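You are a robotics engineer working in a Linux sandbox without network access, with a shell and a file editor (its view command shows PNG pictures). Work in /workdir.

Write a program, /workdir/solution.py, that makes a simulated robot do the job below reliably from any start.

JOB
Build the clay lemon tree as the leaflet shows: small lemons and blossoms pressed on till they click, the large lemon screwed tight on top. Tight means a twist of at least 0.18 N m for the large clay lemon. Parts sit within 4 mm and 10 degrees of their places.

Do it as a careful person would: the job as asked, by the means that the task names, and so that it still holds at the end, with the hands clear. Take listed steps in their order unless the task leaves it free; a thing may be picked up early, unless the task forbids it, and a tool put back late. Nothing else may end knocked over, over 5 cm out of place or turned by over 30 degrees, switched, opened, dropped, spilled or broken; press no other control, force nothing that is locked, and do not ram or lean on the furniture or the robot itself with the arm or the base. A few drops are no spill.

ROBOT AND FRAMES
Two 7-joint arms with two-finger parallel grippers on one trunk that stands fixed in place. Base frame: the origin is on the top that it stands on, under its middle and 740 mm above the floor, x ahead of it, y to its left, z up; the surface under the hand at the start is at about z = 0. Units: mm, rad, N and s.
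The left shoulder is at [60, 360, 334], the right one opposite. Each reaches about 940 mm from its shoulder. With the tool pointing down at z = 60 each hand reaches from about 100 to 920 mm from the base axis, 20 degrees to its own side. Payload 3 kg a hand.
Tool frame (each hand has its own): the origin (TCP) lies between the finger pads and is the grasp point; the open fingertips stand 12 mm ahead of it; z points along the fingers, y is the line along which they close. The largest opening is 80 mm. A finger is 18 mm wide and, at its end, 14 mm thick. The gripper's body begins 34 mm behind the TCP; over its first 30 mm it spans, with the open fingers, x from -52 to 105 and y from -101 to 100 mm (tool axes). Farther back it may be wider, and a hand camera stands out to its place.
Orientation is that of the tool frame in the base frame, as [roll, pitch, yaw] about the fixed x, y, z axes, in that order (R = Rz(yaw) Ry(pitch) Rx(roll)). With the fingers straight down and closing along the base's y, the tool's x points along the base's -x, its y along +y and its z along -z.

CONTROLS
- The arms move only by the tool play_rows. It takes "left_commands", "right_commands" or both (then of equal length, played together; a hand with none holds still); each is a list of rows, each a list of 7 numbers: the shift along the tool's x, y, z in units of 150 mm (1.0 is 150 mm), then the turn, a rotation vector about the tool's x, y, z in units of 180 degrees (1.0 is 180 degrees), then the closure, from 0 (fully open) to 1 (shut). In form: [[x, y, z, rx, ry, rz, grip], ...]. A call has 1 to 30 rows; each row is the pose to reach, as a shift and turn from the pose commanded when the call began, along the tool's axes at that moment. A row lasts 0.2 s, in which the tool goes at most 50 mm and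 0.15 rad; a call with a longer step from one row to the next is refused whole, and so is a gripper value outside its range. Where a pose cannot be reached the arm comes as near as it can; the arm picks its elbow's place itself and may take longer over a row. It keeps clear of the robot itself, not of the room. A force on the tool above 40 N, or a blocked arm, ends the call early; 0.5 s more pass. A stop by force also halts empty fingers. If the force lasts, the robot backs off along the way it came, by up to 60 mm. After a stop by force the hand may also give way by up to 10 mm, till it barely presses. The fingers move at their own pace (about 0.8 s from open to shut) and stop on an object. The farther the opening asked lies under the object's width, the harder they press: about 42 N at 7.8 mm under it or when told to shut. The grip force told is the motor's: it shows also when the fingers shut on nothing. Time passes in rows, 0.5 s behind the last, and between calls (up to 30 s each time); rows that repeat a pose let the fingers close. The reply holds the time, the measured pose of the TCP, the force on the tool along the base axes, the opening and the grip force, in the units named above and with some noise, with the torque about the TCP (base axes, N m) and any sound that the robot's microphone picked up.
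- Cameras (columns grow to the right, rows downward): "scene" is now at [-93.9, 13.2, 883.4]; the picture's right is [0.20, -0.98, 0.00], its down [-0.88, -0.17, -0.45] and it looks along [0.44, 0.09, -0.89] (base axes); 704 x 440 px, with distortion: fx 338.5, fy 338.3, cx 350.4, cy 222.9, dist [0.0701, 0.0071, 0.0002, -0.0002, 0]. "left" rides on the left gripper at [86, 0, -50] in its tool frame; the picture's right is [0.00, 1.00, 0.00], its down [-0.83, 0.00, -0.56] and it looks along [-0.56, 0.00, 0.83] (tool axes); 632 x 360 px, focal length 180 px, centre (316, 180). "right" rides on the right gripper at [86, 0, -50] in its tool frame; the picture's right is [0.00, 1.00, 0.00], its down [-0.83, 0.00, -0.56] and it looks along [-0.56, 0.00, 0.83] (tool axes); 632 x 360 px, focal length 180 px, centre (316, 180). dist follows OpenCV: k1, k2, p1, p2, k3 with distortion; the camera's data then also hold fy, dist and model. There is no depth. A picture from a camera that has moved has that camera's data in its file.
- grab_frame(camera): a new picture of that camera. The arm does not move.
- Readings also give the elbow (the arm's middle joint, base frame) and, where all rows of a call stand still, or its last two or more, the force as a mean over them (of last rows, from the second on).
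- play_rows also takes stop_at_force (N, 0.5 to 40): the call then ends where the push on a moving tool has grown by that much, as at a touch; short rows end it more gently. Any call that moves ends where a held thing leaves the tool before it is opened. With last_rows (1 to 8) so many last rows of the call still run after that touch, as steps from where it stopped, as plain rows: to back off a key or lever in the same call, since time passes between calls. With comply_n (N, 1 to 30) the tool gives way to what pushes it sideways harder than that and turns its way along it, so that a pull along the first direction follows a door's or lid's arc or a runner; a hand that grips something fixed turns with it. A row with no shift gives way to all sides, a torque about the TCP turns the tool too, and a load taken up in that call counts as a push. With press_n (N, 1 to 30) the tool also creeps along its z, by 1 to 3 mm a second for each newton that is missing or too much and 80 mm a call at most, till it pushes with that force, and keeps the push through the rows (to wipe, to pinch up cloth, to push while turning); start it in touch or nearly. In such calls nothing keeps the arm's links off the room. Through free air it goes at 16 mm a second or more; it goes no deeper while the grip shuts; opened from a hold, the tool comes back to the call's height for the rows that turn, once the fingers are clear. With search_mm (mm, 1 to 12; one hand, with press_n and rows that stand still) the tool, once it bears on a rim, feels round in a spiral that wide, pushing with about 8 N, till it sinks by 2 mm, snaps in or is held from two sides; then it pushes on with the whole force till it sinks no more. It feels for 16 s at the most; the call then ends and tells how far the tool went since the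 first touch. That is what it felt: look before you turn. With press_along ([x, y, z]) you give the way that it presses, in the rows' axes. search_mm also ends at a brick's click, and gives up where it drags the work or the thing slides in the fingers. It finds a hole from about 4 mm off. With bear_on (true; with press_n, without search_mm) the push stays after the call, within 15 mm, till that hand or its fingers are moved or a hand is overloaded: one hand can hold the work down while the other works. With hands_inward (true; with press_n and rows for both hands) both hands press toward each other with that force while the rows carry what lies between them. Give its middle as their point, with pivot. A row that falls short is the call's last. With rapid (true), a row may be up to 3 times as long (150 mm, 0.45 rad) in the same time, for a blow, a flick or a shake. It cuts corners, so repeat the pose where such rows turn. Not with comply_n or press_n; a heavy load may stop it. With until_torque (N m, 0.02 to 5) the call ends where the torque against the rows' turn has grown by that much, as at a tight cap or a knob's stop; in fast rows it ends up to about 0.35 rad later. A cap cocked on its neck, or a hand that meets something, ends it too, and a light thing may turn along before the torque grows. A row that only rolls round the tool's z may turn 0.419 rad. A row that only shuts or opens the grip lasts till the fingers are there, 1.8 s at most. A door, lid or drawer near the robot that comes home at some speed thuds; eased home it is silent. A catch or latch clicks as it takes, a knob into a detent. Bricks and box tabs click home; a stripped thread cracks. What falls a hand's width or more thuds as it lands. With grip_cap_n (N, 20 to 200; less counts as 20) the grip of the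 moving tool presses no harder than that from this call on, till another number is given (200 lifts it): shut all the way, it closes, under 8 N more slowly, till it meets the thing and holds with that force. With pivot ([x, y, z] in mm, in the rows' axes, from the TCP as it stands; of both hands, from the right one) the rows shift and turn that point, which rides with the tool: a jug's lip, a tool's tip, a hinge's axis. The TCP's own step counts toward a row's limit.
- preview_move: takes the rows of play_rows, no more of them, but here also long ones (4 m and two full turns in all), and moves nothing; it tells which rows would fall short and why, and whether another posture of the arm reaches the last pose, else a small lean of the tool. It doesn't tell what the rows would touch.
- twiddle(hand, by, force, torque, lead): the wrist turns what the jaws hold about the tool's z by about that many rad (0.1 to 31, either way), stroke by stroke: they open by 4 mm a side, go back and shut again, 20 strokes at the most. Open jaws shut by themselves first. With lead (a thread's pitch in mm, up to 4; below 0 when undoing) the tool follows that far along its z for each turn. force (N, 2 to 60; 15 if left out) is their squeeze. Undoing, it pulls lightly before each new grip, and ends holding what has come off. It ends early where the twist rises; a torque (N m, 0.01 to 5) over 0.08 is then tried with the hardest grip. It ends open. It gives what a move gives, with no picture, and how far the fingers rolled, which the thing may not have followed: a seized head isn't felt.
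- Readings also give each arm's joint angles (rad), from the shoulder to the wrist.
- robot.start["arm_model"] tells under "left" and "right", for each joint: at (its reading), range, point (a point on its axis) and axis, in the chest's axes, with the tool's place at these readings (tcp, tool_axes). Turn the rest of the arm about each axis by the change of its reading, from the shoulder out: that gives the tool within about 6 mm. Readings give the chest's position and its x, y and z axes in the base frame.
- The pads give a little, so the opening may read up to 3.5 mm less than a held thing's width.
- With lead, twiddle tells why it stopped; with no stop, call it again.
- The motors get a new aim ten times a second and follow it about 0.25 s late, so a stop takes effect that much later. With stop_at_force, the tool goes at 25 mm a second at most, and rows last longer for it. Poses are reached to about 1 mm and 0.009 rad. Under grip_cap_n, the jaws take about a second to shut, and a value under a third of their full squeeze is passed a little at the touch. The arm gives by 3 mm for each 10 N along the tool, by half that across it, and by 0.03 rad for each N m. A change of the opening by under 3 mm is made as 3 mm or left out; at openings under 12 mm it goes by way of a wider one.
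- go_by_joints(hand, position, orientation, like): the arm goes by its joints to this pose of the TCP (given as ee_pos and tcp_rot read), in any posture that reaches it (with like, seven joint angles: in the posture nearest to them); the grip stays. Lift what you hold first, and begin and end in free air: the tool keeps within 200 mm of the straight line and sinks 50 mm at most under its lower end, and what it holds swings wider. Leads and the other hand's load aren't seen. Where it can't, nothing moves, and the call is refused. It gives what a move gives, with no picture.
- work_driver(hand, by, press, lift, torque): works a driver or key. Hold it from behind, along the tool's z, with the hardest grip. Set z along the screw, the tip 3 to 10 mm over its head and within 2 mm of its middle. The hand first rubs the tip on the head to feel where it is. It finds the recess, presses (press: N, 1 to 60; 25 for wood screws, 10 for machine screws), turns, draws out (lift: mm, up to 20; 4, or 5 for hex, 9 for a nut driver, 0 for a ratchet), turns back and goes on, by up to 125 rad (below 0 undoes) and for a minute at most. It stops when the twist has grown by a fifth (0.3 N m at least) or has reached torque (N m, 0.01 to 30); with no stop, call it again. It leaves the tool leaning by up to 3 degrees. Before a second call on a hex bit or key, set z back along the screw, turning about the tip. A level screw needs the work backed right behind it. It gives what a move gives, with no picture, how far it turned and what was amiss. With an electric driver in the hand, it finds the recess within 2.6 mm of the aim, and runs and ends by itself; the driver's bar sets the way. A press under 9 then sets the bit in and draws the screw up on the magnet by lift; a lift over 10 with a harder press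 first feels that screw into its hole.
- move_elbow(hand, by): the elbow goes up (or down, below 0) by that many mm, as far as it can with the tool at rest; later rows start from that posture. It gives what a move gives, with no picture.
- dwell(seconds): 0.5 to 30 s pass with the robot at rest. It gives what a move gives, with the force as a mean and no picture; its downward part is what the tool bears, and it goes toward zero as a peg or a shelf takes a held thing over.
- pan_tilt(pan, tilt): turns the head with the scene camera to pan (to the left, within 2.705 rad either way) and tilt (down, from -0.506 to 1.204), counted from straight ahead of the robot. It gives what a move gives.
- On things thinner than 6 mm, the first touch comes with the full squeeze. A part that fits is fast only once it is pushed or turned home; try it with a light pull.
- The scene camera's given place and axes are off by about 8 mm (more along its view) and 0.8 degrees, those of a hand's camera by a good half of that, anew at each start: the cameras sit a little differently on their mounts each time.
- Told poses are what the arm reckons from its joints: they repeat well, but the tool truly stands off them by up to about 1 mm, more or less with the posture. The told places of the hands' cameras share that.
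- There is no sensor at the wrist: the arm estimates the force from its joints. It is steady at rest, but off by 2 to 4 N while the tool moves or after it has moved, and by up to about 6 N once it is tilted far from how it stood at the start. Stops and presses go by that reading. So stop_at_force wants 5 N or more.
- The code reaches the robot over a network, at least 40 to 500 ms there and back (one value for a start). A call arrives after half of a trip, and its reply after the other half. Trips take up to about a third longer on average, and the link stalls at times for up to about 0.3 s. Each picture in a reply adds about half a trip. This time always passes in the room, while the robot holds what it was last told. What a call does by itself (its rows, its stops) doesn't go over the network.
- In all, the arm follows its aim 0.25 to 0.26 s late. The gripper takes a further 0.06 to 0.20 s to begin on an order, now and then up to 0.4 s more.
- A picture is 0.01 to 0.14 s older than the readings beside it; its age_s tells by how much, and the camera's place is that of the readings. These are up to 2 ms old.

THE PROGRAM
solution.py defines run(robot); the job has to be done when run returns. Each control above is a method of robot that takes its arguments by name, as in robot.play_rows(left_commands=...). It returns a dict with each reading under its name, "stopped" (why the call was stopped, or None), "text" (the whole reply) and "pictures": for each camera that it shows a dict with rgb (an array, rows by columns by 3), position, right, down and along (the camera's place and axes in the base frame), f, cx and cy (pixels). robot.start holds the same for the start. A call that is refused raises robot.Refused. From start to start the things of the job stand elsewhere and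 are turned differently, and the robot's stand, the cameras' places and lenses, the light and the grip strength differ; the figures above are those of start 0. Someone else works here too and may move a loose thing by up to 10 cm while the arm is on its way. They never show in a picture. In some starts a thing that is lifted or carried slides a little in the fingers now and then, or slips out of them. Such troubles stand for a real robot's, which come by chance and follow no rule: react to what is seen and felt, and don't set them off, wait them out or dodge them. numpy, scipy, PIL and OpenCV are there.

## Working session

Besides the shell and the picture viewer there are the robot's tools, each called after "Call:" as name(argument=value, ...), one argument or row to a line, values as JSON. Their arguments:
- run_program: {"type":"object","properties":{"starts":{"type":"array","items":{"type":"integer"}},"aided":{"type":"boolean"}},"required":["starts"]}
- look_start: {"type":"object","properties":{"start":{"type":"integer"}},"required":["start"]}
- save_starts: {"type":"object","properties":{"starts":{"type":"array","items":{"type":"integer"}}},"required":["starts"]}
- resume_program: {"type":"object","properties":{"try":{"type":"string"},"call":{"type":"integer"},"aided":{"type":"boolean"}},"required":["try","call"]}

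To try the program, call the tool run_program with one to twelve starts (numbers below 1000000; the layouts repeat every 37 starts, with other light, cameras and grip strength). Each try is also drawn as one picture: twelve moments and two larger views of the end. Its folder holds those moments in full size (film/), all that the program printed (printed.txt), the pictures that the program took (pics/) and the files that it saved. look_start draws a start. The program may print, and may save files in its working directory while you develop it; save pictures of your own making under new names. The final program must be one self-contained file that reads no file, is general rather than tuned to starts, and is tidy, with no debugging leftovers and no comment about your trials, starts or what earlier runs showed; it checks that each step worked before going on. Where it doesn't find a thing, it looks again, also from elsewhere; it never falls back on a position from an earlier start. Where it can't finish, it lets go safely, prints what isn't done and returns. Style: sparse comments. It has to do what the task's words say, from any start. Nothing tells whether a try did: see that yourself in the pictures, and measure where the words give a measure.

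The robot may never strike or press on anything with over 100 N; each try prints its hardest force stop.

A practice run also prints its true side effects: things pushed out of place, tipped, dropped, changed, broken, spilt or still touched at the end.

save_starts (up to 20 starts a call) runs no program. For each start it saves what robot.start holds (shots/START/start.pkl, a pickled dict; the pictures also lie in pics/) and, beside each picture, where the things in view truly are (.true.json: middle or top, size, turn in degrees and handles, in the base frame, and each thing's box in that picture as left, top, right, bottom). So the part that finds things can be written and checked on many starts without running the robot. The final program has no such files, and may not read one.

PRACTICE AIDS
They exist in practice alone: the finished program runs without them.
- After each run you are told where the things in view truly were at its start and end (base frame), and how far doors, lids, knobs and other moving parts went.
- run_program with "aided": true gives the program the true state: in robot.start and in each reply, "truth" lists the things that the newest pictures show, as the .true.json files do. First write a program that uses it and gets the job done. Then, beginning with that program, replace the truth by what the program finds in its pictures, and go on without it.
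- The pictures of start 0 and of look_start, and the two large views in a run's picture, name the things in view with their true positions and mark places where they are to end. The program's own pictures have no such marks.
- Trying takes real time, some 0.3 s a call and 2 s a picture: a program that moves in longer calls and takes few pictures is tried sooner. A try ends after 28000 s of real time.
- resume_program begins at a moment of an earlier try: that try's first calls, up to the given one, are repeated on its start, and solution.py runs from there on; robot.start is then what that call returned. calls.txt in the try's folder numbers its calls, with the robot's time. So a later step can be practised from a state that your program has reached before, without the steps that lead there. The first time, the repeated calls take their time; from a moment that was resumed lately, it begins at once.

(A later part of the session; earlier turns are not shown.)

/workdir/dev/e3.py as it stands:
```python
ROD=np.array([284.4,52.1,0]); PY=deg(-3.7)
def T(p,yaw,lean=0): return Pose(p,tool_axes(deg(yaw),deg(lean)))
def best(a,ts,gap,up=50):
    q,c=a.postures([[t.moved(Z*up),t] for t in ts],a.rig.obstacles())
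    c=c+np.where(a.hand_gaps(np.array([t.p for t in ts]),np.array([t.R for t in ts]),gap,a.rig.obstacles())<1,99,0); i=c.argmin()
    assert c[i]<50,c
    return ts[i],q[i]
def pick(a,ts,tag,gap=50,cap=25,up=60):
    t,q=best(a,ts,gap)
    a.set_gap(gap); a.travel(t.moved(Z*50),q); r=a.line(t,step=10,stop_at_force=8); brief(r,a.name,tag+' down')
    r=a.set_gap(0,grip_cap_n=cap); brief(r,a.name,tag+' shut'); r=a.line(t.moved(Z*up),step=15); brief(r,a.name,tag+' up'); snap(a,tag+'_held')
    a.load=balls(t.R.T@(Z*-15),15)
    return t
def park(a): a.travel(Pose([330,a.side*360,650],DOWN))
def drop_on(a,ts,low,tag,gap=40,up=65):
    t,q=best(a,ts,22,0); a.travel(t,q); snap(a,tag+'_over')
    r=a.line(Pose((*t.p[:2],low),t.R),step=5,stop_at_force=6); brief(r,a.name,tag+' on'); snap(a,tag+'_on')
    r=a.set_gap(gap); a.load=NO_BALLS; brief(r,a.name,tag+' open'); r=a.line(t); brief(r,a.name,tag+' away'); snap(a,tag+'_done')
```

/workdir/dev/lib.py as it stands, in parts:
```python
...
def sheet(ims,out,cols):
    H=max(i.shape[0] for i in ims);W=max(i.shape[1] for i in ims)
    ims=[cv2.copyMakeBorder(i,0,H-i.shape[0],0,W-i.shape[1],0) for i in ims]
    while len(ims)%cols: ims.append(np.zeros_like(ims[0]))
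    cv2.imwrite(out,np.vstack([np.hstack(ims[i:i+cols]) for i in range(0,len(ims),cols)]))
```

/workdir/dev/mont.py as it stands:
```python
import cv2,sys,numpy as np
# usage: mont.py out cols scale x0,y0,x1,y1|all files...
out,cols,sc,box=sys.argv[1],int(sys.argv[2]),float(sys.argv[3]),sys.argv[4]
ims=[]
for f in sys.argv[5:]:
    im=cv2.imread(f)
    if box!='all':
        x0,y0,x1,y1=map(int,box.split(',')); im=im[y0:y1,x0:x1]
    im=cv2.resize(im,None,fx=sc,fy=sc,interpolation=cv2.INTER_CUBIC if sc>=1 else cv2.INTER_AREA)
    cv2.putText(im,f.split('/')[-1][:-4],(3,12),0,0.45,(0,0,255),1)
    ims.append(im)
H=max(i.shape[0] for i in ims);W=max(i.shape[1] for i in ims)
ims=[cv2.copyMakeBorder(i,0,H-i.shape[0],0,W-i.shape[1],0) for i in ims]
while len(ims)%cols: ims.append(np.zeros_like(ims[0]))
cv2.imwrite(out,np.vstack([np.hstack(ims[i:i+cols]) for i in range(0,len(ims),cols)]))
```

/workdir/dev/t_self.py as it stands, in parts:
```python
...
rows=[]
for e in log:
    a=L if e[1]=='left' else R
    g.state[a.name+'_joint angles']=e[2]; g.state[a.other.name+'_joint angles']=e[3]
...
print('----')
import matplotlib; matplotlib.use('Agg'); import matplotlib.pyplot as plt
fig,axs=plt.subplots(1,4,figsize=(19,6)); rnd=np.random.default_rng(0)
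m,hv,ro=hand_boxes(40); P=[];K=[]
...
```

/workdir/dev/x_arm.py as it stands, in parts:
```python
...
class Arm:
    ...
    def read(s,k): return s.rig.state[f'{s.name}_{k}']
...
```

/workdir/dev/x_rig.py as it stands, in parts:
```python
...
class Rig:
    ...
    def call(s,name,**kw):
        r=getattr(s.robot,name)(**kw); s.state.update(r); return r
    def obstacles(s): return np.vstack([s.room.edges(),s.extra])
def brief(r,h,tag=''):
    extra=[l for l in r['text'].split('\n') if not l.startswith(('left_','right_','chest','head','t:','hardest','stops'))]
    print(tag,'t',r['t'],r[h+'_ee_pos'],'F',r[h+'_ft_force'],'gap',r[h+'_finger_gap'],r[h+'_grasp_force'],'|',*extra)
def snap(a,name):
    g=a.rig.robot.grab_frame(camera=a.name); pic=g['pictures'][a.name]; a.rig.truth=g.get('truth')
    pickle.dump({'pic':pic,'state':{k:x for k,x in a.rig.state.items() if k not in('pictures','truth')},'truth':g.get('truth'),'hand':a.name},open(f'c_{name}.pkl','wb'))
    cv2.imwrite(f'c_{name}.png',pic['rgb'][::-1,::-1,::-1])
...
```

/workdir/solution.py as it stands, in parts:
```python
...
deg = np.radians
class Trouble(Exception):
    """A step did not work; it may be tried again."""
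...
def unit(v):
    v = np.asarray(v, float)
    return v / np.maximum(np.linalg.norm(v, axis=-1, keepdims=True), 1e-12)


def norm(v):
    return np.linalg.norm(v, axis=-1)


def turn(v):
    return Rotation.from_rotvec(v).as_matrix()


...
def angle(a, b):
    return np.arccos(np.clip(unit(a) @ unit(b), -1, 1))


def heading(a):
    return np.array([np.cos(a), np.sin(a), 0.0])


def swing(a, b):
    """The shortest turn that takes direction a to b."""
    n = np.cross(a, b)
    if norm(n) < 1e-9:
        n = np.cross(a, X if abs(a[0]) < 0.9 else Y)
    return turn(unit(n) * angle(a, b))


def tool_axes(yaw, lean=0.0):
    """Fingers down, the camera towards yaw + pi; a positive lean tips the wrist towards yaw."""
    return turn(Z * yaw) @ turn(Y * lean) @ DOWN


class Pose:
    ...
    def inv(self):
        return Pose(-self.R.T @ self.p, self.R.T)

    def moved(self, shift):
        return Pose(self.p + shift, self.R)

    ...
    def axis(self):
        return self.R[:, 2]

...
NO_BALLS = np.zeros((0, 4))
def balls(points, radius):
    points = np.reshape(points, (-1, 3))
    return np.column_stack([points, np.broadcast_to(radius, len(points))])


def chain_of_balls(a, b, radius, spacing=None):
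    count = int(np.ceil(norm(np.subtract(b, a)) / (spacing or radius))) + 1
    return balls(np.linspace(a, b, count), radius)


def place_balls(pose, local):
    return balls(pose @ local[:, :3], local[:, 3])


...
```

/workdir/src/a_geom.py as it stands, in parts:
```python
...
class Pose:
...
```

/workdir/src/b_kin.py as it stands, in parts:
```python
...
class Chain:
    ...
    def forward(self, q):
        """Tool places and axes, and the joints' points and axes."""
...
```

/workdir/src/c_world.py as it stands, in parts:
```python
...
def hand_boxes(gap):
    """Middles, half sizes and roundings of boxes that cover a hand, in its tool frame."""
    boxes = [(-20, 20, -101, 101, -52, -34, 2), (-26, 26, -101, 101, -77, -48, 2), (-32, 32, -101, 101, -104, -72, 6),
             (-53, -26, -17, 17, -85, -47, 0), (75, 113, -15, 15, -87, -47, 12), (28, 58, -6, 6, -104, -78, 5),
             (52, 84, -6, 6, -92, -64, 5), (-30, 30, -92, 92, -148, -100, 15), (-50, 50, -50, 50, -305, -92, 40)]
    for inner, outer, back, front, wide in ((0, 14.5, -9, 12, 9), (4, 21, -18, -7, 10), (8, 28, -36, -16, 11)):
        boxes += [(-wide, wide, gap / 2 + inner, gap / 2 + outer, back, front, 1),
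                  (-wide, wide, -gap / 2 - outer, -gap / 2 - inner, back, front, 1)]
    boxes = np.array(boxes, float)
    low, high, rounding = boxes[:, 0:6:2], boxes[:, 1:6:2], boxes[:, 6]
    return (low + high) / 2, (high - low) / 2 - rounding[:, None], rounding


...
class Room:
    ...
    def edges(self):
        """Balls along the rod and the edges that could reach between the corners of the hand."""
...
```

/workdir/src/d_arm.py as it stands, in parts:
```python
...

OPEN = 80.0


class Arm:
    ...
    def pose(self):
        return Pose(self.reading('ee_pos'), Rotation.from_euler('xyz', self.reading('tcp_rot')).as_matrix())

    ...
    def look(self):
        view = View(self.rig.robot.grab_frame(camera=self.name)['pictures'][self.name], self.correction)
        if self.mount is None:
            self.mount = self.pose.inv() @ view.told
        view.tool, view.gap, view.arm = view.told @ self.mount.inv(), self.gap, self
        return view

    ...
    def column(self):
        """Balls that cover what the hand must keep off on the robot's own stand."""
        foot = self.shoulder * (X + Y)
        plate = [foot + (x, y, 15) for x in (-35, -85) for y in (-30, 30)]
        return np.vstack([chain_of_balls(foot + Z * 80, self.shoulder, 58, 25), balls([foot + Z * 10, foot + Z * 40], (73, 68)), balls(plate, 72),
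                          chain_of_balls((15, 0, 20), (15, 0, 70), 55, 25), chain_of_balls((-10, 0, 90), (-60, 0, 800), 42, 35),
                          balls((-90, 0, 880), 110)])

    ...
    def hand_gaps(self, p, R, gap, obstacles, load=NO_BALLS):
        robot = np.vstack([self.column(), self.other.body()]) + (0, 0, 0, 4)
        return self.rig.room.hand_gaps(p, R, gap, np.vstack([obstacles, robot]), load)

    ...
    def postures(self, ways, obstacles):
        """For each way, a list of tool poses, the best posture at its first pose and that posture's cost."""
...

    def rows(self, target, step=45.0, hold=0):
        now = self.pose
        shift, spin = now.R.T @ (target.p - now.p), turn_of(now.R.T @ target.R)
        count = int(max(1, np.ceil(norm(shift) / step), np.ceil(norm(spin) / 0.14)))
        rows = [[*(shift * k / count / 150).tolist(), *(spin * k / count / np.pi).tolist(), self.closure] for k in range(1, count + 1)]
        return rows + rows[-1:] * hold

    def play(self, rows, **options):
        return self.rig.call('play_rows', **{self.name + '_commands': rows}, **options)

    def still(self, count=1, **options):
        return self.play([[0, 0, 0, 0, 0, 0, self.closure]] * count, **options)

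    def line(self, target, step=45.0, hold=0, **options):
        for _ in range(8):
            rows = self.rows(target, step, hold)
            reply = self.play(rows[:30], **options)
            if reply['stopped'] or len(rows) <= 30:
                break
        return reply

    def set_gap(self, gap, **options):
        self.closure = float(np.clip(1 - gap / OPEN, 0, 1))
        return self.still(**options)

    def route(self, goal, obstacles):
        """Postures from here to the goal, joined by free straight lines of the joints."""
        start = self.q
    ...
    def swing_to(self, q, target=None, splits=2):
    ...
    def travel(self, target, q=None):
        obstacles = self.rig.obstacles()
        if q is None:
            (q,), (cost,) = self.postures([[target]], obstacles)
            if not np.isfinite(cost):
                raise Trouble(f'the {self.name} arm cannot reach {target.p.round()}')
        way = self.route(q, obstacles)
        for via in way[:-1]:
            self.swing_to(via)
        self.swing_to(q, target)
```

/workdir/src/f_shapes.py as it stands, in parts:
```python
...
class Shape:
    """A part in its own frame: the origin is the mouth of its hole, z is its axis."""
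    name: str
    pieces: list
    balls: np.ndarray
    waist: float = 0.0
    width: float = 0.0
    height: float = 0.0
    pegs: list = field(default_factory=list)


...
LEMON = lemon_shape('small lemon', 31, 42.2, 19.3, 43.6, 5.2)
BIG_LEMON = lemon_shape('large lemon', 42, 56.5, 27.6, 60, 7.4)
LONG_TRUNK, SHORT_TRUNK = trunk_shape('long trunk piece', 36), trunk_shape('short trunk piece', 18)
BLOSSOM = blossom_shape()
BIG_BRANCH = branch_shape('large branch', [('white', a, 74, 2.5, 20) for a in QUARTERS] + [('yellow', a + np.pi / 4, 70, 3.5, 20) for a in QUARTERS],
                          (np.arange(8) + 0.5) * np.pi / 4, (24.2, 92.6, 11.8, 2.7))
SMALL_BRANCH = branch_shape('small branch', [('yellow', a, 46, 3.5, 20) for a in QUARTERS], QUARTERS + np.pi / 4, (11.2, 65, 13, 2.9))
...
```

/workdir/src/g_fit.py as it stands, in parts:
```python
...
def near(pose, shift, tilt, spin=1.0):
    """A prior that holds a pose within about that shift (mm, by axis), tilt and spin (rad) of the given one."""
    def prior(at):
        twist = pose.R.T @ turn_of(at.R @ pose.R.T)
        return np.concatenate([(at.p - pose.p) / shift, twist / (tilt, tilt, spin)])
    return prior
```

```bash
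cd /workdir && python3 - <<'EOF'
s=open('dev/t_self.py').read()
s=s.replace("import matplotlib; matplotlib.use('Agg'); import matplotlib.pyplot as plt\n","").replace("fig,axs=plt.subplots(1,4,figsize=(19,6)); ","")
a=s.index("for e in log:\n    if e[0]!='probe'")
s=s[:a]+'''im=[np.full((500,400,3),255,np.uint8) for _ in range(4)]
def dots(im,x,y,k):
    for kk,c in ((k<4,(255,0,0)),((k>=4)&(k<=6),(0,160,0)),((k>=7)&(k<=8),(200,200,0)),(k>=9,(0,0,255))):
        ok=kk&(x>=0)&(x<400)&(y>=0)&(y<500); im[y[ok].astype(int),x[ok].astype(int)]=c
for e in log:
    if e[0]!='probe': continue
    a=L if e[1]=='left' else R
    p,Rr,pts,ax=a.chain.forward(e[2]); W=Pose(p[0],Rr[0])@P-(60,360,0); r=np.hypot(W[:,0],W[:,1])
    dots(im[0],r*2,499-W[:,2]*1.25,K)
    for i,(z0,z1) in enumerate(((0,70),(70,140),(140,200))):
        kk=(W[:,2]>z0)&(W[:,2]<z1); dots(im[i+1],W[kk,0]*2+60,250-W[kk,1]*2,K[kk])
for r in (50,100,150): cv2.line(im[0],(r*2,0),(r*2,500),(0,0,0))
for z in range(50,400,50): cv2.line(im[0],(0,int(499-z*1.25)),(400,int(499-z*1.25)),(0,0,0))
for i in im[1:]: cv2.circle(i,(60,250),200,(0,0,0)); cv2.circle(i,(60,250),150,(0,0,0))
sheet(im,'pics/m1.png',4)
'''
open('dev/t_self.py','w').write(s)
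EOF
python3 dev/t_self.py | sed -n '/----/,$p'
```

```text
----
```

View /workdir/pics/m1.png

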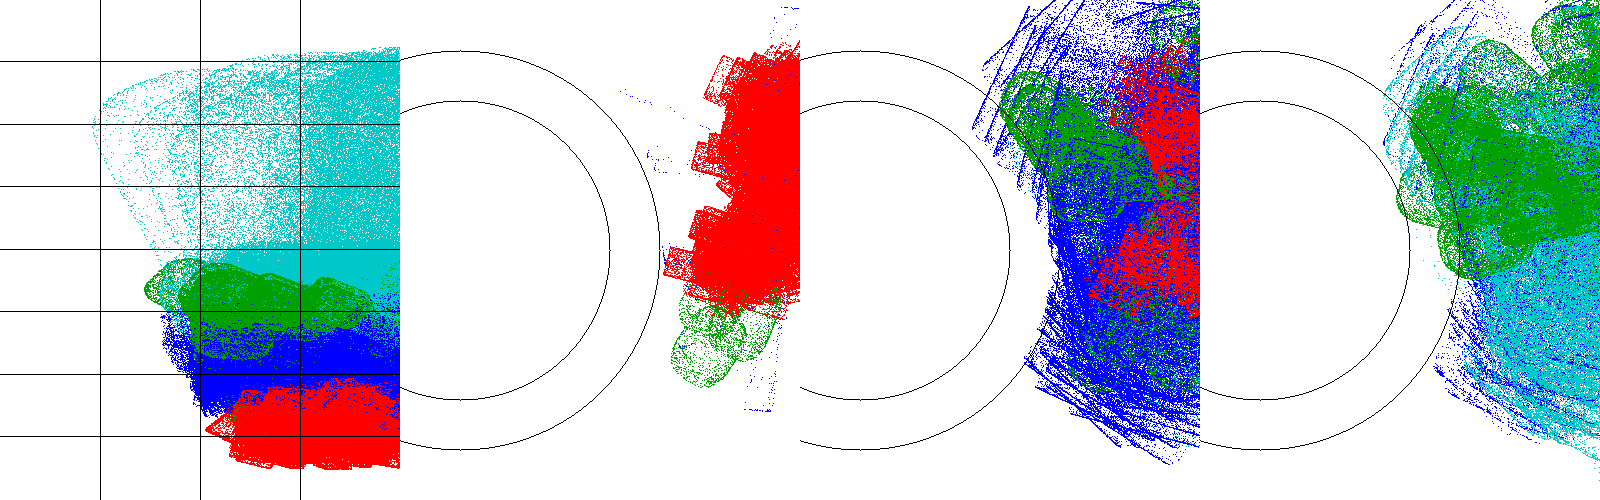

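```bash
cd /workdir && python3 - <<'EOF'
s=open('src/d_arm.py').read()
s=s.replace("""        plate = [foot + (x, y, 15) for x in (-35, -85) for y in (-30, 30)]
        return np.vstack([chain_of_balls(foot + Z * 80, self.shoulder, 58, 25), balls([foot + Z * 10, foot + Z * 40], (73, 68)), balls(plate, 72),
""","""        plate = [foot + (x, y, 15) for x in (-35, -85) for y in (-30, 30)]
        return np.vstack([chain_of_balls(foot + Z * 130, self.shoulder, 60, 25), chain_of_balls(foot + Z * 10, foot + Z * 90, 96, 20), balls(plate, 96),
""")
open('src/d_arm.py','w').write(s)
EOF
sed -n 30,37p runs/015_start0/calls.txt
cat > dev/e3r.py <<'EOF'
def press(a,tag,ns=(4,8,12,16,20,25),**k):
    for n in ns:
        r=a.still(10,press_n=n,**k); brief(r,a.name,f'{tag} press{n}')
def run(robot):
    g=Rig(robot); L,R=g.left,g.right; g.extra=place_balls(Pose(ROD+Z*96,turn(Z*PY)),BIG_BRANCH.balls)
    park(L)
    pick(R,[T((270.4,-236,9+19.3+1),y,0) for y in (0,)],"l1",gap=46)
    b=PY+deg(-135); P=ROD+heading(b)*70
    t,q=best(R,[Pose(P+Z*(116+20.3+12),tool_axes(b+np.pi))],31); R.travel(t,q); R.still(); snap(R,'l1_over')
    r=R.line(t.moved(-Z*10),step=5); brief(r,'right','l1 near'); snap(R,'l1_near')
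    press(R,'l1'); snap(R,'l1_on')
    r=R.set_gap(46); R.load=NO_BALLS; brief(r,'right','open'); R.line(t.moved(Z*30)); snap(R,'l1_done')
    pick(R,[T((220.6,-129,9+20),y,0) for y in (0,)],"f1",gap=42)
    b=PY+deg(-90); P=ROD+heading(b)*74
    t,q=best(R,[Pose(P+Z*(116+20+12),tool_axes(b+np.pi))],28); R.travel(t.moved(Z*30),q); R.line(t); R.still(); snap(R,'f1_over')
    r=R.line(t.moved(-Z*10),step=5); brief(r,'right','f1 near'); snap(R,'f1_near')
    press(R,'f1'); snap(R,'f1_on')
    r=R.set_gap(38); R.load=NO_BALLS; brief(r,'right','open'); R.line(t.moved(Z*30)); snap(R,'f1_done')
EOF
cat src/[a-f]_*.py dev/x_rig.py dev/e3.py dev/e3r.py > solution.py; python3 dev/fake.py 0 | cut -c1-80 | tail -3
```

```text
30 48.8 s grab_frame
31 52.5 s play_rows
32 52.6 s grab_frame
33 53.7 s play_rows
34 54.8 s play_rows
35 54.9 s grab_frame
36 57.5 s go_by_joints
37 58.4 s play_rowsTraceback (most recent call last):
  File "/workdir/dev/fake.py", line 33, in <module>
    os.makedirs('/tmp/fake',exist_ok=True); os.chdir('/tmp/fake'); ns['run'](Fake(int(sys.argv[1]),ns))
                                                                   ~~~~~~~~~^^^^^^^^^^^^^^^^^^^^^^^^^^^
  File "solution.py", line 718, in run
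    pick(R,[T((270.4,-236,9+19.3+1),y,0) for y in (0,)],"l1",gap=46)
    ~~~~^^^^^^^^^^^^^^^^^^^^^^^^^^^^^^^^^^^^^^^^^^^^^^^^^^^^^^^^^^^^
  File "solution.py", line 702, in pick
    t,q=best(a,ts,gap)
        ~~~~^^^^^^^^^^
  File "solution.py", line 699, in best
    assert c[i]<50,c
           ^^^^^^^
AssertionError: [inf]
```

```bash
cd /workdir && python3 - <<'EOF'
s=open('src/c_world.py').read()
s=s.replace("(52, 84, -6, 6, -92, -64, 5), (-30, 30","(52, 84, -6, 6, -92, -64, 5), (-11, 11, -gap / 2, gap / 2, -36, -28, 1), (-30, 30")
open('src/c_world.py','w').write(s)
s=open('src/f_shapes.py').read()
s=s.replace("    pegs: list = field(default_factory=list)\n","    pegs: list = field(default_factory=list)\n")
open('src/f_shapes.py','w').write(s)
s=open('src/d_arm.py').read()
s=s.replace('''            if reply['stopped'] or len(rows) <= 30:
                break
        return reply
''','''            if reply['stopped'] or len(rows) <= 30:
                break
        if not reply['stopped'] and not options.get('press_n') and norm(self.pose.p - target.p) > 4:
            raise Trouble(f'the {self.name} arm fell short')
        return reply

    def can_follow(self, target):
        rows = self.rows(target, max(10.0, norm(target.p - self.pose.p) / 29))
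        return 'fall short' not in self.rig.robot.preview_move(**{self.name + '_commands': rows[:30]})['text']
''')
s=s.replace('''        self.swing_to(q, target)

''','''        self.swing_to(q, target)

''')
s=s.rstrip('\n')+'''

    def park(self):
        if np.abs(self.q - REST).max() > 0.2:
            for via in self.route(REST, self.rig.obstacles()):
                self.swing_to(via)
'''
s=s.replace("OPEN = 80.0\n","OPEN = 80.0\nREST = np.array([0, -0.7, 0, 1.85, 0, 1.95, -0.4])\n")
open('src/d_arm.py','w').write(s)
EOF
cat > src/h_plan.py <<'EOF'


# ---------------------------------------------------------------- choosing grasps

@dataclass(eq=False)
class Part:
    shape: Shape
    pose: Pose
    placed: bool = False

    @property
    def centre(self):
        return self.pose @ (Z * self.shape.waist)

    @property
    def balls(self):
        return place_balls(self.pose, self.shape.balls)

    @property
    def tilt(self):
        return angle(self.pose.axis, Z)


@dataclass
class Option:
    """A tool pose to go to from above, with the posture for the start of that approach."""
    cost: float
    arm: Arm = None
    tool: Pose = None
    q: np.ndarray = None
    gap: float = 0.0
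    goal: object = None

    @property
    def above(self):
        return self.tool.moved(rising(self.tool.R) * APPROACH)


APPROACH = 50.0
NOTHING = Option(np.inf)
SPINS = np.arange(24) * np.pi / 12


def rising(R):
    """The way up that does not lead across the fingers."""
    return unit(Z - R[..., 1] * R[..., 2:, 1])


def level_frame(pose):
    """The same axis and origin, spun so that y is level."""
    across = np.cross(Z, pose.axis)
    y = unit(across) if norm(across) > 0.05 else unit(Y - pose.axis * pose.axis[1])
    return Pose(pose.p, np.column_stack([np.cross(y, pose.axis), y, pose.axis]))


def grip(shape, spin, lean, back=0.0):
    """A tool pose in the part's own frame."""
    R = tool_axes(spin, lean)
    height = shape.waist
    if shape.pegs:
        height = 8 + 12 * np.cos(lean) + 9 * abs(np.sin(lean))
    return Pose(Z * height - R[:, 2] * back, R)


def best_option(arm, candidates, obstacles, load=NO_BALLS, limit=np.inf):
    """The cheapest of the candidates that leaves the hand and the arm clear all the way down."""
    for gap in {c.gap for c in candidates}:
        group = [c for c in candidates if c.gap == gap]
        p, R = np.array([c.tool.p for c in group]), np.array([c.tool.R for c in group])
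        least = np.full(len(group), 1e3)
        for height in (0, 10, 20, 34, APPROACH):
            live = least > 1
            if live.any():
                at = p[live] + rising(R[live]) * height
                least[live] = np.minimum(least[live], arm.hand_gaps(at, R[live], gap, obstacles, load if height > 20 else NO_BALLS))
        for c, room in zip(group, least):
            c.cost = c.cost + 0.06 * max(8 - room, 0) ** 2 if room > 1 else np.inf
    queue = sorted((c for c in candidates if c.cost < limit), key=lambda c: c.cost)
    best = NOTHING
    while queue and queue[0].cost + 0.5 < min(best.cost, limit):
        batch, queue = queue[:16], queue[16:]
        for c, q, cost in zip(batch, *arm.postures([[c.above, c.tool] for c in batch], obstacles)):
            if c.cost + cost < min(best.cost, limit):
                best = Option(c.cost + cost, arm, c.tool, q, c.gap, c.goal)
    return best
EOF
cat > dev/e3.py <<'EOF'
ROD=np.array([284.4,52.1,0]); PY=deg(-3.7)
def T(p,yaw,lean=0): return Pose(p,tool_axes(deg(yaw),deg(lean)))
def lying(c,az,el,h):
    a=heading(deg(az))*np.cos(deg(el))+Z*np.sin(deg(el)); return Pose(np.array(c)-a*h/2,swing(Z,a))
def scene0(g):
    g.room.boards=[(Pose((328.5,303,0)),np.array([144.5,120,9])),(Pose((328.5,-206,0)),np.array([144.5,129,9]))]
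    P=g.parts={}
    for k,c,az in (('l3',(343.1,-212,25.3),105),('l4',(354.7,-109.1,25.3),130.4),('l5',(363.6,-267.8,25.3),147.3),('l6',(265.1,-311.6,25.3),98.6)): P[k]=Part(LEMON,lying(c,az,5.5,43.6))
    P['l1']=Part(LEMON,Pose((270.4,-236,9))); P['l2']=Part(LEMON,Pose((270.4,-178,9)))
    P['l7']=Part(LEMON,lying((194,-51,15),200,-8,43.6)); P['l8']=Part(LEMON,lying((364,-365,16),0,6,43.6))
    for k,c,a in (('f1',(220.6,-129,9),64),('f2',(212.5,-236,9),36),('f3',(212.5,-294,9),36)): P[k]=Part(BLOSSOM,Pose(c,turn(Z*deg(a))))
    P['big']=Part(BIG_LEMON,lying((208.2,187,31.2),-49.7,6.2,60))
    P['t2']=Part(LONG_TRUNK,Pose((242.4,459.5,0))); P['t3']=Part(SHORT_TRUNK,Pose((216.2,274.2,9)))
    P['b2']=Part(SMALL_BRANCH,Pose((474.29,-288.7,9.1),turn([0.11436,0.13152,1.45582])))
    P['b1']=Part(BIG_BRANCH,Pose(ROD+Z*96,turn(Z*PY))); P['t1']=Part(LONG_TRUNK,Pose(ROD+Z*60))
    pegs=[(x,y,z) for x,y in [(212,y) for y in(-120,-178)]+[(270,-120),(270,-294)]+[(x,y) for x in(328,386) for y in(-120,-178)]+[(216,y) for y in(390,332,216)] for z in (13,18)]
    g.obstacles=lambda but=None: np.vstack([g.room.edges(),balls(pegs,3)]+[p.balls for p in P.values() if p is not but])
    return P
def take(g,key,leans,spins=None,arms=None,cap=25,height=None,back=0,margin=16):
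    part=g.parts[key]; fr=part.pose if spins is not None else level_frame(part.pose)
    for a in g.arms: a.park()
    def cands():
        cs=[Option(0,tool=fr@grip(part.shape,s,deg(l),back).moved(Z*(0 if height is None else height-part.shape.waist)),gap=part.shape.width+margin) for l in leans for s in (SPINS if spins is None else spins)]
        for c in cs: c.cost=abs(c.tool.R[2,1])*10
        return cs
    o=min((best_option(a,cands(),g.obstacles(part)) for a in arms or g.arms),key=lambda o:o.cost); a=o.arm
    print(key,a.name,round(o.cost,1),o.tool.axis.round(2)); a.set_gap(o.gap); a.travel(o.above,o.q); a.still(); snap(a,key+'_pre')
    r=a.line(o.tool,step=10,stop_at_force=8); r=a.set_gap(0,grip_cap_n=cap); brief(r,a.name,key+' shut')
    a.hold=o.tool.inv()@part.pose; del g.parts[key]; a.part=part; a.key=key; a.load=place_balls(a.hold,part.shape.balls)
    r=a.line(o.above,step=15); a.still(); snap(a,key+'_held'); return a
def bring(a,goals,spins=SPINS,off=(0,0,0),rel=10,cam=True):
    g=a.rig; cs=[Option(0,tool=(gl@Pose(R=turn(Z*s))@a.hold.inv()).moved(off),gap=a.part.shape.width+rel,goal=gl@Pose(R=turn(Z*s))) for gl in goals for s in spins]
    o=best_option(a,cs,g.obstacles(),a.load); print('bring',round(o.cost,1),o.tool.axis.round(2),o.tool.p.round(1)); a.travel(o.above,o.q); a.opt=o; return o
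def leave(a,rel=10):
    r=a.set_gap(a.part.shape.width+rel); a.load=NO_BALLS; brief(r,a.name,'open'); a.line(a.pose.moved(Z*50),step=15); a.part.pose=a.opt.goal; a.rig.parts[a.key]=a.part; snap(a,a.key+'_done')
def press(a,tag,ns=(4,8,12,16,20,25),rows=10,**k):
    for n in ns:
        r=a.still(rows,press_n=n,press_along=(a.pose.R.T@-Z).tolist(),**k); brief(r,a.name,f'{tag} press{n}')
def peg(branch,k): return Pose(branch.pose@branch.shape.pegs[k][1])
def start(robot):
    g=Rig(robot); P=scene0(g)
    for a in g.arms:
        if a.pose.p[2]<400: a.line(a.pose.moved(Z*60))
    return g,P
EOF
cat > dev/e3r.py <<'EOF'
def run(robot):
    g,P=start(robot)
    a=take(g,'l1',[0]); o=bring(a,[peg(P['b1'],6)]); a.line(o.tool.moved(Z*14),step=10); a.still(); snap(a,'l1_near'); brief(g.state,a.name,'near')
    press(a,'l1'); snap(a,'l1_on'); leave(a)
    a=take(g,'f1',[0,15,-15],np.arange(10)*np.pi/5+np.pi/2); o=bring(a,[peg(P['b1'],3)]); a.line(o.tool.moved(Z*14),step=10); a.still(); snap(a,'f1_near'); brief(g.state,a.name,'near')
    press(a,'f1'); snap(a,'f1_on'); leave(a)
EOF
cat > dev/mk.sh <<'EOF'
cd /workdir; cat src/[a-h]_*.py dev/x_rig.py dev/e3.py dev/e3r.py > solution.py; python3 dev/fake.py 0 2>&1 | grep -v -E " (press|shut|open|near)" | cut -c1-120 | tail -${1:-8}
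EOF
sh dev/mk.sh
```

```text
l1 left 0.5 [ 0.  0. -1.]
bring 1.6 [ 0.  0. -1.] [231.8   5.9 124.3]
near t 0.0 [231.8, 5.9, 138.3] F [0.0, 0.0, 0.0] gap 22 0.2 | 
open t 0.0 [231.8, 5.9, 138.3] F [0.0, 0.0, 0.0] gap 41.0 0.2 | 
f1 left 0.4 [ 0.  0. -1.]
bring 0.1 [ 0.  0. -1.] [279.6 -21.7 124.4]
near t 0.0 [279.6, -21.7, 138.4] F [0.0, 0.0, 0.0] gap 22 0.2 | 
open t 0.0 [279.6, -21.7, 138.4] F [0.0, 0.0, 0.0] gap 37.0 0.2 | 
```

Call:
resume_program(
  try="015_start0",
  call=35,
  aided=true,
)

```text
start 0: the program crashed; ended at 99 s after 28 calls; force stops 0; side effects: none; picture: runs/017_start0/film.png
truly, at the start (base frame, mm): majolica pot middle [284.0, 52.0, 100.0], turned -4.0 degrees; long trunk piece middle [240.0, 380.0, 27.0], turned -177.0 degrees; long trunk piece middle [242.0, 459.0, 18.0], turned 31.0 degrees; short trunk piece middle [216.0, 274.0, 18.0], turned -90.0 degrees; large leafy branch middle [368.0, 303.0, 19.0], turned -90.0 degrees; small leafy branch middle [476.0, -289.0, 19.0], turned 84.0 degrees; small clay lemon middle [354.0, -109.0, 25.0], turned -120.0 degrees; small clay lemon middle [363.0, -268.0, 25.0], turned -103.0 degrees; small clay lemon middle [270.0, -236.0, 31.0], turned -90.0 degrees; small clay lemon middle [265.0, -311.0, 25.0], turned -11.0 degrees; white clay blossom middle [437.0, -50.0, 10.0], turned -34.0 degrees; white clay blossom middle [220.0, -129.0, 20.0], turned 83.0 degrees; white clay blossom middle [212.0, -236.0, 20.0], turned -90.0 degrees; white clay blossom middle [212.0, -294.0, 20.0], turned -90.0 degrees; small clay lemon middle [194.0, -51.0, 15.0], turned 115.0 degrees; small clay lemon middle [343.0, -212.0, 25.0], turned -145.0 degrees
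truly, at the end (base frame, mm): majolica pot middle [284.0, 52.0, 100.0], turned -4.0 degrees; long trunk piece middle [284.0, 52.0, 78.0], turned -147.0 degrees; long trunk piece middle [242.0, 459.0, 18.0], turned 31.0 degrees; short trunk piece middle [216.0, 274.0, 18.0], turned -90.0 degrees; large leafy branch middle [284.0, 52.0, 107.0], turned -94.0 degrees; small leafy branch middle [476.0, -289.0, 19.0], turned 84.0 degrees; small clay lemon middle [354.0, -109.0, 25.0], turned -120.0 degrees; small clay lemon middle [363.0, -268.0, 25.0], turned -103.0 degrees; small clay lemon middle [230.0, 5.0, 122.0], turned -45.0 degrees; small clay lemon middle [265.0, -311.0, 25.0], turned -11.0 degrees; white clay blossom middle [220.0, -129.0, 20.0], turned 83.0 degrees; white clay blossom middle [212.0, -236.0, 20.0], turned -90.0 degrees; white clay blossom middle [212.0, -294.0, 20.0], turned -90.0 degrees; small clay lemon middle [194.0, -51.0, 15.0], turned 115.0 degrees; small clay lemon middle [343.0, -212.0, 25.0], turned -145.0 degrees; small clay lemon middle [366.0, -365.0, 15.0], turned -99.0 degrees
l1 left 0.5 [ 0.  0. -1.]
l1 shut t 69.9 [270.3, -236.4, 27.9] F [1.2, 1.2, 0.5] gap 30.0 24.3 | left joints allow a turn about the tool's z of: [4.712, -2.094]
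bring 1.6 [ 0.  0. -1.] [231.8   5.9 124.3]
near t 78.6 [231.6, 5.6, 137.6] F [0.9, 0.5, 0.1] gap 30.0 24.5 | left joints allow a turn about the tool's z of: [4.712, -0.873]
l1 press4 t 81.4 [231.9, 5.2, 125.8] F [0.1, -0.8, 0.2] gap 30.0 24.2 | left joints allow a turn about the tool's z of: [4.712, -0.873]
l1 press8 t 84.1 [232.3, 4.8, 118.5] F [0.0, 0.4, 7.2] gap 30.0 24.4 | left joints allow a turn about the tool's z of: [4.712, -0.873]
l1 press12 t 86.7 [232.3, 4.8, 118.0] F [-1.2, -0.4, 10.9] gap 30.0 24.4 | left joints allow a turn about the tool's z of: [4.712, -0.873]
l1 press16 t 89.4 [232.7, 4.8, 117.4] F [-1.5, 0.8, 15.5] gap 30.0 24.6 | left joints allow a turn about the tool's z of: [4.712, -0.873]
l1 press20 t 92.0 [231.7, 3.8, 115.3] F [-2.6, -0.5, 19.8] gap 30.2 25.5 | left joints allow a turn about the tool's z of: [4.712, -0.873] heard: snap
l1 press25 t 94.7 [231.8, 3.7, 114.1] F [-6.0, 2.3, 25.2] gap 30.4 26.7 | left joints allow a turn about the tool's z of: [4.712, -0.873]
open t 97.2 [231.6, 4.1, 116.5] F [0.2, -1.3, 0.5] gap 41.3 0.2 | left joints allow a turn about the tool's z of: [4.712, -0.873]
Traceback (most recent call last):
  File "solution.py", line 978, in run
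    press(a,'l1'); snap(a,'l1_on'); leave(a)
                                    ~~~~~^^^
  File "solution.py", line 965, in leave
    r=a.set_gap(a.part.shape.width+rel); a.load=NO_BALLS; brief(r,a.name,'open'); a.line(a.pose.moved(Z*50),step=15); a.part.pose=a.opt.goal; a.rig.parts[a.key]=a.part; snap(a,a.key+'_done')
                                                                                  ~~~~~~^^^^^^^^^^^^^^^^^^^^^^^^^^^^
  File "solution.py", line 454, in line
    raise Trouble(f'the {self.name} arm fell short')
<run_path>.Trouble: the left arm fell short
```

```bash
cd /workdir && python3 - <<'EOF'
s=open('dev/x_rig.py').read()
s=s.replace("r=getattr(s.robot,name)(**kw); s.state.update(r); return r","""r=getattr(s.robot,name)(**kw); s.state.update(r)
        open('log.txt','a').write(name+' '+str({k:v for k,v in kw.items() if 'commands' not in k and k not in('like','orientation')})+' '+' '.join(l for l in r['text'].split('\\n') if not any(w in l for w in('elbow:','angles','chest','head pan','allow a turn')))+'\\n'); return r""")
s=s.replace("'hardest','stops'))]","'hardest','stops')) and 'allow a turn' not in l]")
open('dev/x_rig.py','w').write(s)
EOF
tail -3 runs/017_start0/calls.txt; cd runs/017_start0; python3 ../../dev/mont.py ../../pics/m1.png 2 1.5 116,0,516,300 c_l1_pre.png c_l1_held.png c_l1_near.png c_l1_on.png
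```

```text
61 94.8 s grab_frame
62 97.2 s play_rows
63 98.7 s play_rows
```

View /workdir/pics/m1.png

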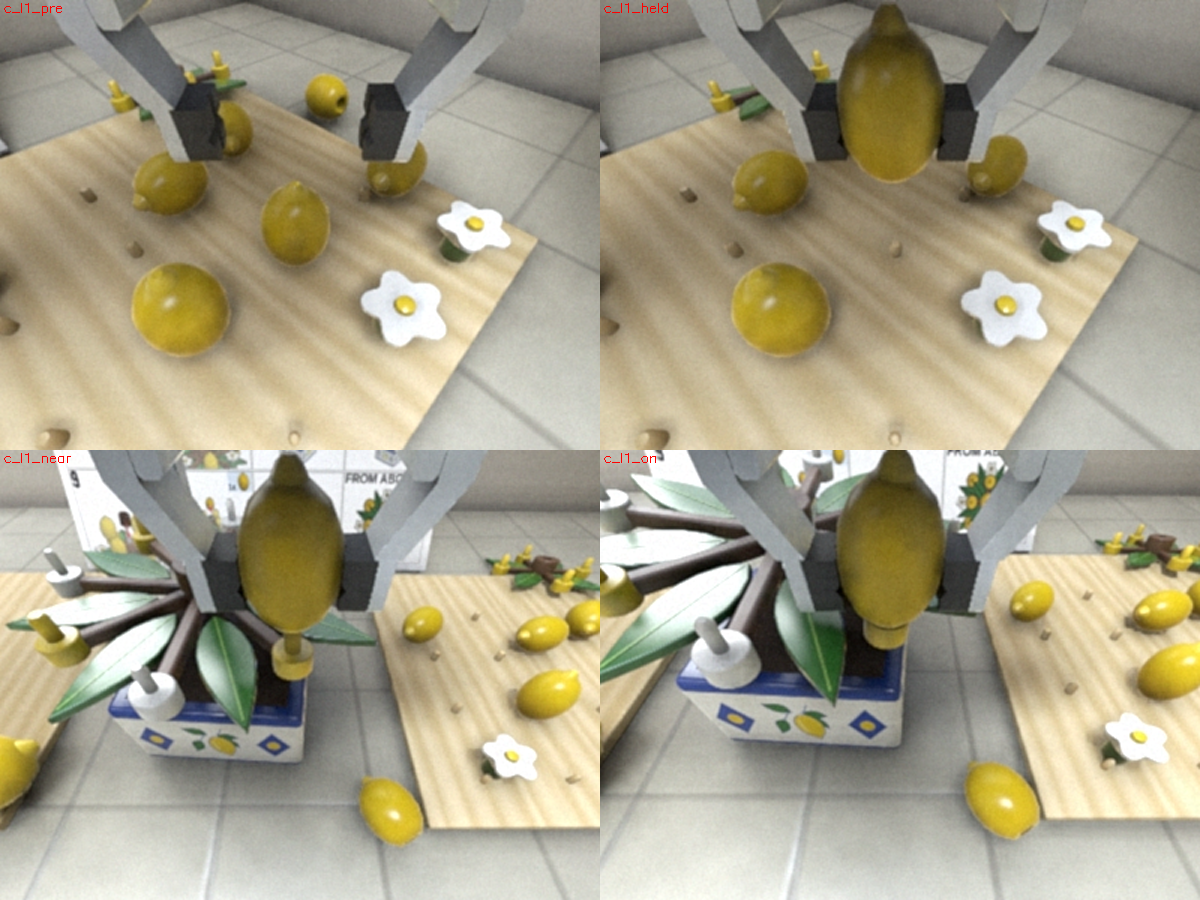

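```bash
cd /workdir && python3 - <<'EOF' >> dev/e3.py
import pickle,numpy as np
from scipy.spatial.transform import Rotation
C=pickle.load(open('/workdir/dev/corr0.pkl','rb'))
print('CORR={'+','.join(f"'{h}':Pose({np.round(C[h][0],3).tolist()},turn({Rotation.from_matrix(C[h][1]).as_rotvec().round(6).tolist()}))" for h in C)+'}')
print('''BAL={'left':np.array([1,1,1.06]),'right':np.array([0.92,1,1.13])}
def see(a):
    a.correction=CORR[a.name]; v=a.look(); v.balance=BAL[a.name]; return v
def refit(a,part,views=None,others=()):
    v=see(a); f=fit(part.shape,part.pose,[v],near(part.pose,(1.5,1.5,1),.08,.05),(6,4,2,1.5),[(o.shape,o.pose) for o in others]); part.pose=f.pose
    print('refit',part.shape.name,f.pose.p.round(1),np.degrees(f.pose.axis[:2]).round(1),np.degrees(f.pose.yaw).round(1),round(f.score,2),f.points)
def inhand(a,sig=3):
    v=see(a); p=v.tool@a.hold; f=fit(a.part.shape,p,[v],near(p,sig,.2,.3),(4,2.5,1.5)); h=v.tool.inv()@f.pose
    print('inhand mouth',h.p.round(1),'was',a.hold.p.round(1),'axis',h.axis.round(3),'was',a.hold.axis.round(3),round(f.score,2),f.points); return h
''')
EOF
cat > dev/e3r.py <<'EOF'
def run(robot):
    g,P=start(robot) if robot.start['t']<1 else (Rig(robot),None)
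    P=scene0(g); a=g.left; P['l1'].pose=peg(P['b1'],6)
    r=a.play(a.rows(a.pose.moved(Z*50),15)); brief(r,'left','up'); r=a.still(); brief(r,'left','still')
    refit(a,P['b1'],others=[P['l1']])
    a=take(g,'f1',[0,15,-15],np.arange(10)*np.pi/5+np.pi/2); a.hold=inhand(a); o=bring(a,[peg(P['b1'],3)]); a.line(o.tool.moved(Z*14),step=10); a.still(); snap(a,'f1_near'); brief(g.state,a.name,'near')
    press(a,'f1',(5,8,12,16,20)); snap(a,'f1_on'); inhand(a); r=a.set_gap(38); brief(r,a.name,'open'); r=a.play(a.rows(a.pose.moved(Z*50),15)); brief(r,a.name,'up'); a.still();  refit(a,P['b1'],others=[P['l1']]); snap(a,'f1_done')
EOF
sh dev/mk.sh
```

```text
f1 left 0.4 [ 0.  0. -1.]
inhand mouth [ 3.6 -1.3 24. ] was [ 0.   0.  19.4] axis [-0.523 -0.009 -0.853] was [ 0.  0. -1.] 0.28 173
bring 0.3 [-0.24  0.46 -0.85] [282.2 -31.1 126.3]
near t 0.0 [282.2, -31.1, 140.3] F [0.0, 0.0, 0.0] gap 22 0.2 | 
inhand mouth [ 4.4 -1.7 23.6] was [ 3.6 -1.3 24. ] axis [-0.54  -0.004 -0.841] was [-0.523 -0.009 -0.853] 0.27 181
open t 0.0 [282.2, -31.1, 140.3] F [0.0, 0.0, 0.0] gap 38.0 0.2 | 
up t 0.0 [282.2, -31.1, 190.3] F [0.0, 0.0, 0.0] gap 38.0 0.2 | 
refit large branch [287.2  51.7  95.8] [1.1 1.2] -5.8 0.04 1004
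```

Call:
resume_program(
  try="017_start0",
  call=62,
  aided=true,
)

```text
start 0: the program ran to its end; ended at 143 s after 34 calls; force stops 0; side effects: none; picture: runs/018_start0/film.png
truly, at the start (base frame, mm): majolica pot middle [284.0, 52.0, 100.0], turned -4.0 degrees; long trunk piece middle [240.0, 380.0, 27.0], turned -177.0 degrees; long trunk piece middle [242.0, 459.0, 18.0], turned 31.0 degrees; short trunk piece middle [216.0, 274.0, 18.0], turned -90.0 degrees; large leafy branch middle [368.0, 303.0, 19.0], turned -90.0 degrees; small leafy branch middle [476.0, -289.0, 19.0], turned 84.0 degrees; small clay lemon middle [354.0, -109.0, 25.0], turned -120.0 degrees; small clay lemon middle [363.0, -268.0, 25.0], turned -103.0 degrees; small clay lemon middle [270.0, -236.0, 31.0], turned -90.0 degrees; small clay lemon middle [265.0, -311.0, 25.0], turned -11.0 degrees; white clay blossom middle [437.0, -50.0, 10.0], turned -34.0 degrees; white clay blossom middle [220.0, -129.0, 20.0], turned 83.0 degrees; white clay blossom middle [212.0, -236.0, 20.0], turned -90.0 degrees; white clay blossom middle [212.0, -294.0, 20.0], turned -90.0 degrees; small clay lemon middle [194.0, -51.0, 15.0], turned 115.0 degrees; small clay lemon middle [343.0, -212.0, 25.0], turned -145.0 degrees
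truly, at the end (base frame, mm): majolica pot middle [284.0, 52.0, 100.0], turned -4.0 degrees; long trunk piece middle [284.0, 53.0, 78.0], turned -146.0 degrees; long trunk piece middle [242.0, 459.0, 18.0], turned 31.0 degrees; short trunk piece middle [216.0, 274.0, 18.0], turned -90.0 degrees; large leafy branch middle [284.0, 52.0, 107.0], turned -93.0 degrees; small leafy branch middle [476.0, -289.0, 19.0], turned 84.0 degrees; small clay lemon middle [354.0, -109.0, 25.0], turned -120.0 degrees; small clay lemon middle [363.0, -268.0, 25.0], turned -103.0 degrees; small clay lemon middle [231.0, 4.0, 123.0], turned -45.0 degrees; small clay lemon middle [265.0, -311.0, 25.0], turned -11.0 degrees; white clay blossom middle [437.0, -50.0, 10.0], turned -34.0 degrees; white clay blossom middle [279.0, -22.0, 112.0], turned 24.0 degrees; white clay blossom middle [212.0, -236.0, 20.0], turned -90.0 degrees; white clay blossom middle [212.0, -294.0, 20.0], turned -90.0 degrees; small clay lemon middle [194.0, -51.0, 15.0], turned 115.0 degrees; small clay lemon middle [343.0, -212.0, 25.0], turned -145.0 degrees
up t 99.2 [231.9, 5.9, 154.5] F [0.3, 1.2, -2.1] gap 41.3 0.0 |
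still t 100.1 [231.9, 5.8, 154.3] F [0.3, 1.2, -2.0] gap 41.3 0.1 |
refit large branch [284.7  52.6  97.4] [-3.4 -3.3] -3.8 0.44 1137
f1 left 0.4 [ 0.  0. -1.]
f1 shut t 114.2 [220.2, -129.3, 28.2] F [1.1, 1.1, -0.4] gap 27.6 24.7 |
inhand mouth [-0.3  0.1 18.5] was [ 0.   0.  19.4] axis [ 0.028  0.056 -0.998] was [ 0.  0. -1.] 0.51 180
bring 0.2 [ 0.02  0.06 -1.  ] [278.9 -22.5 120.3]
near t 123.3 [278.1, -23.2, 134.2] F [1.8, 2.0, 0.8] gap 27.6 24.8 |
f1 press5 t 126.2 [278.0, -23.4, 125.2] F [1.5, 0.7, 0.9] gap 27.6 24.5 |
f1 press8 t 128.9 [278.8, -23.4, 120.2] F [1.0, 2.0, 7.6] gap 27.6 24.4 |
f1 press12 t 131.6 [279.3, -23.3, 118.5] F [0.9, 5.7, 11.3] gap 27.4 23.5 | heard: snap
f1 press16 t 134.2 [279.5, -24.0, 116.6] F [2.5, 4.6, 15.5] gap 27.4 24.0 |
f1 press20 t 136.9 [279.6, -24.2, 115.6] F [2.2, 4.6, 19.9] gap 27.4 24.4 |
inhand mouth [-0.3  1.5 18.7] was [-0.3  0.1 18.5] axis [-0.02  -0.069 -0.997] was [ 0.028  0.056 -0.998] 0.34 197
open t 139.7 [279.7, -23.4, 118.7] F [1.2, 1.8, -0.2] gap 38.5 0.0 |
up t 141.2 [278.3, -23.6, 157.9] F [1.2, 0.3, -1.1] gap 38.5 0.1 |
refit large branch [284.9  52.5  96.7] [-2.4 -3.5] -3.7 0.47 2333
```

```bash
cd /workdir && python3 - <<'EOF'
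s=open('src/d_arm.py').read()
a=s.index("    def line(self"); b=s.index("    def can_follow")
s=s[:a]+'''    def line(self, target, step=45.0, within=2.5, **options):
        """Goes straight to the target; tells why it was stopped, if it was."""
        for _ in range(4):
            stopped = self.play(self.rows(target, step)[:30], **options)['stopped']
            if stopped or norm(self.pose.p - target.p) < within:
                return stopped
        if norm(self.pose.p - target.p) > 2.5:
            raise Trouble(f'the {self.name} arm fell short')

'''+s[b:]
s=s.replace("def rows(self, target, step=45.0, hold=0):","def rows(self, target, step=45.0):").replace("""        rows = [[*(shift * k / count / 150).tolist(), *(spin * k / count / np.pi).tolist(), self.closure] for k in range(1, count + 1)]
        return rows + rows[-1:] * hold""","""        return [[*(shift * k / count / 150).tolist(), *(spin * k / count / np.pi).tolist(), self.closure] for k in range(1, count + 1)]""")
open('src/d_arm.py','w').write(s)
EOF
cat > dev/e3r.py <<'EOF'
def rod(a,seat,low,spins=SPINS,yaw=PY):
    g=a.rig; o=bring(a,[Pose(ROD+Z*low,turn(Z*yaw))],spins); s=a.line(o.tool,step=5,stop_at_force=6); brief(g.state,a.name,'on'); snap(a,a.key+'_on'); o.goal=Pose(ROD+Z*seat,o.goal.R); leave(a)
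def run(robot):
    g,P=start(robot); P['l1'].pose=peg(P['b1'],6); P['f1'].pose=peg(P['b1'],3)
    a=take(g,'t2',[0,15,-15,28,-28,40],height=27); a.hold=inhand(a); rod(a,112.5,152)
    a=take(g,'b2',[0],QUARTERS); a.hold=inhand(a); rod(a,148.5,157,QUARTERS)
    a=take(g,'t3',[0,15,-15,28],height=16); a.hold=inhand(a); rod(a,165,167)
    a=take(g,'big',[45,-45,52,-52,60]); a.hold=inhand(a)
    o=bring(a,[Pose((328.4,-178,9))]); a.line(o.tool.moved(Z*14),step=10); snap(a,'big_near'); a.line(o.tool,step=3,stop_at_force=6); brief(g.state,a.name,'on peg'); snap(a,'big_on'); leave(a)
    v=see(a); p=P['big']; f=fit(p.shape,p.pose,[v],near(p.pose,(1,1,1),.2,.01)); print(f.pose.p,f.pose.axis,f.score)
EOF
sh dev/mk.sh 20; tail -2 runs/018_start0/calls.txt
```

```text
t2 right 2.1 [-0.45  0.45 -0.77]
inhand mouth [-15.9  -0.3  21.5] was [-17.4   0.   20.7] axis [ 0.704  0.029 -0.709] was [ 0.643  0.    -0.766] 0.19 72
Traceback (most recent call last):
  File "/workdir/dev/fake.py", line 33, in <module>
    os.makedirs('/tmp/fake',exist_ok=True); os.chdir('/tmp/fake'); ns['run'](Fake(int(sys.argv[1]),ns))
                                                                   ~~~~~~~~~^^^^^^^^^^^^^^^^^^^^^^^^^^^
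  File "solution.py", line 989, in run
    a=take(g,'t2',[0,15,-15,28,-28,40],height=27); a.hold=inhand(a); rod(a,112.5,152)
                                                                     ~~~^^^^^^^^^^^^^
  File "solution.py", line 986, in rod
    g=a.rig; o=bring(a,[Pose(ROD+Z*low,turn(Z*yaw))],spins); s=a.line(o.tool,step=5,stop_at_force=6); brief(g.state,a.na
               ~~~~~^^^^^^^^^^^^^^^^^^^^^^^^^^^^^^^^^^^^^^^
  File "solution.py", line 962, in bring
    o=best_option(a,cs,g.obstacles(),a.load); print('bring',round(o.cost,1),o.tool.axis.round(2),o.tool.p.round(1)); a.t
                                                                            ^^^^^^^^^^^
AttributeError: 'NoneType' object has no attribute 'axis'
95 142.2 s grab_frame
96 142.5 s grab_frame
```

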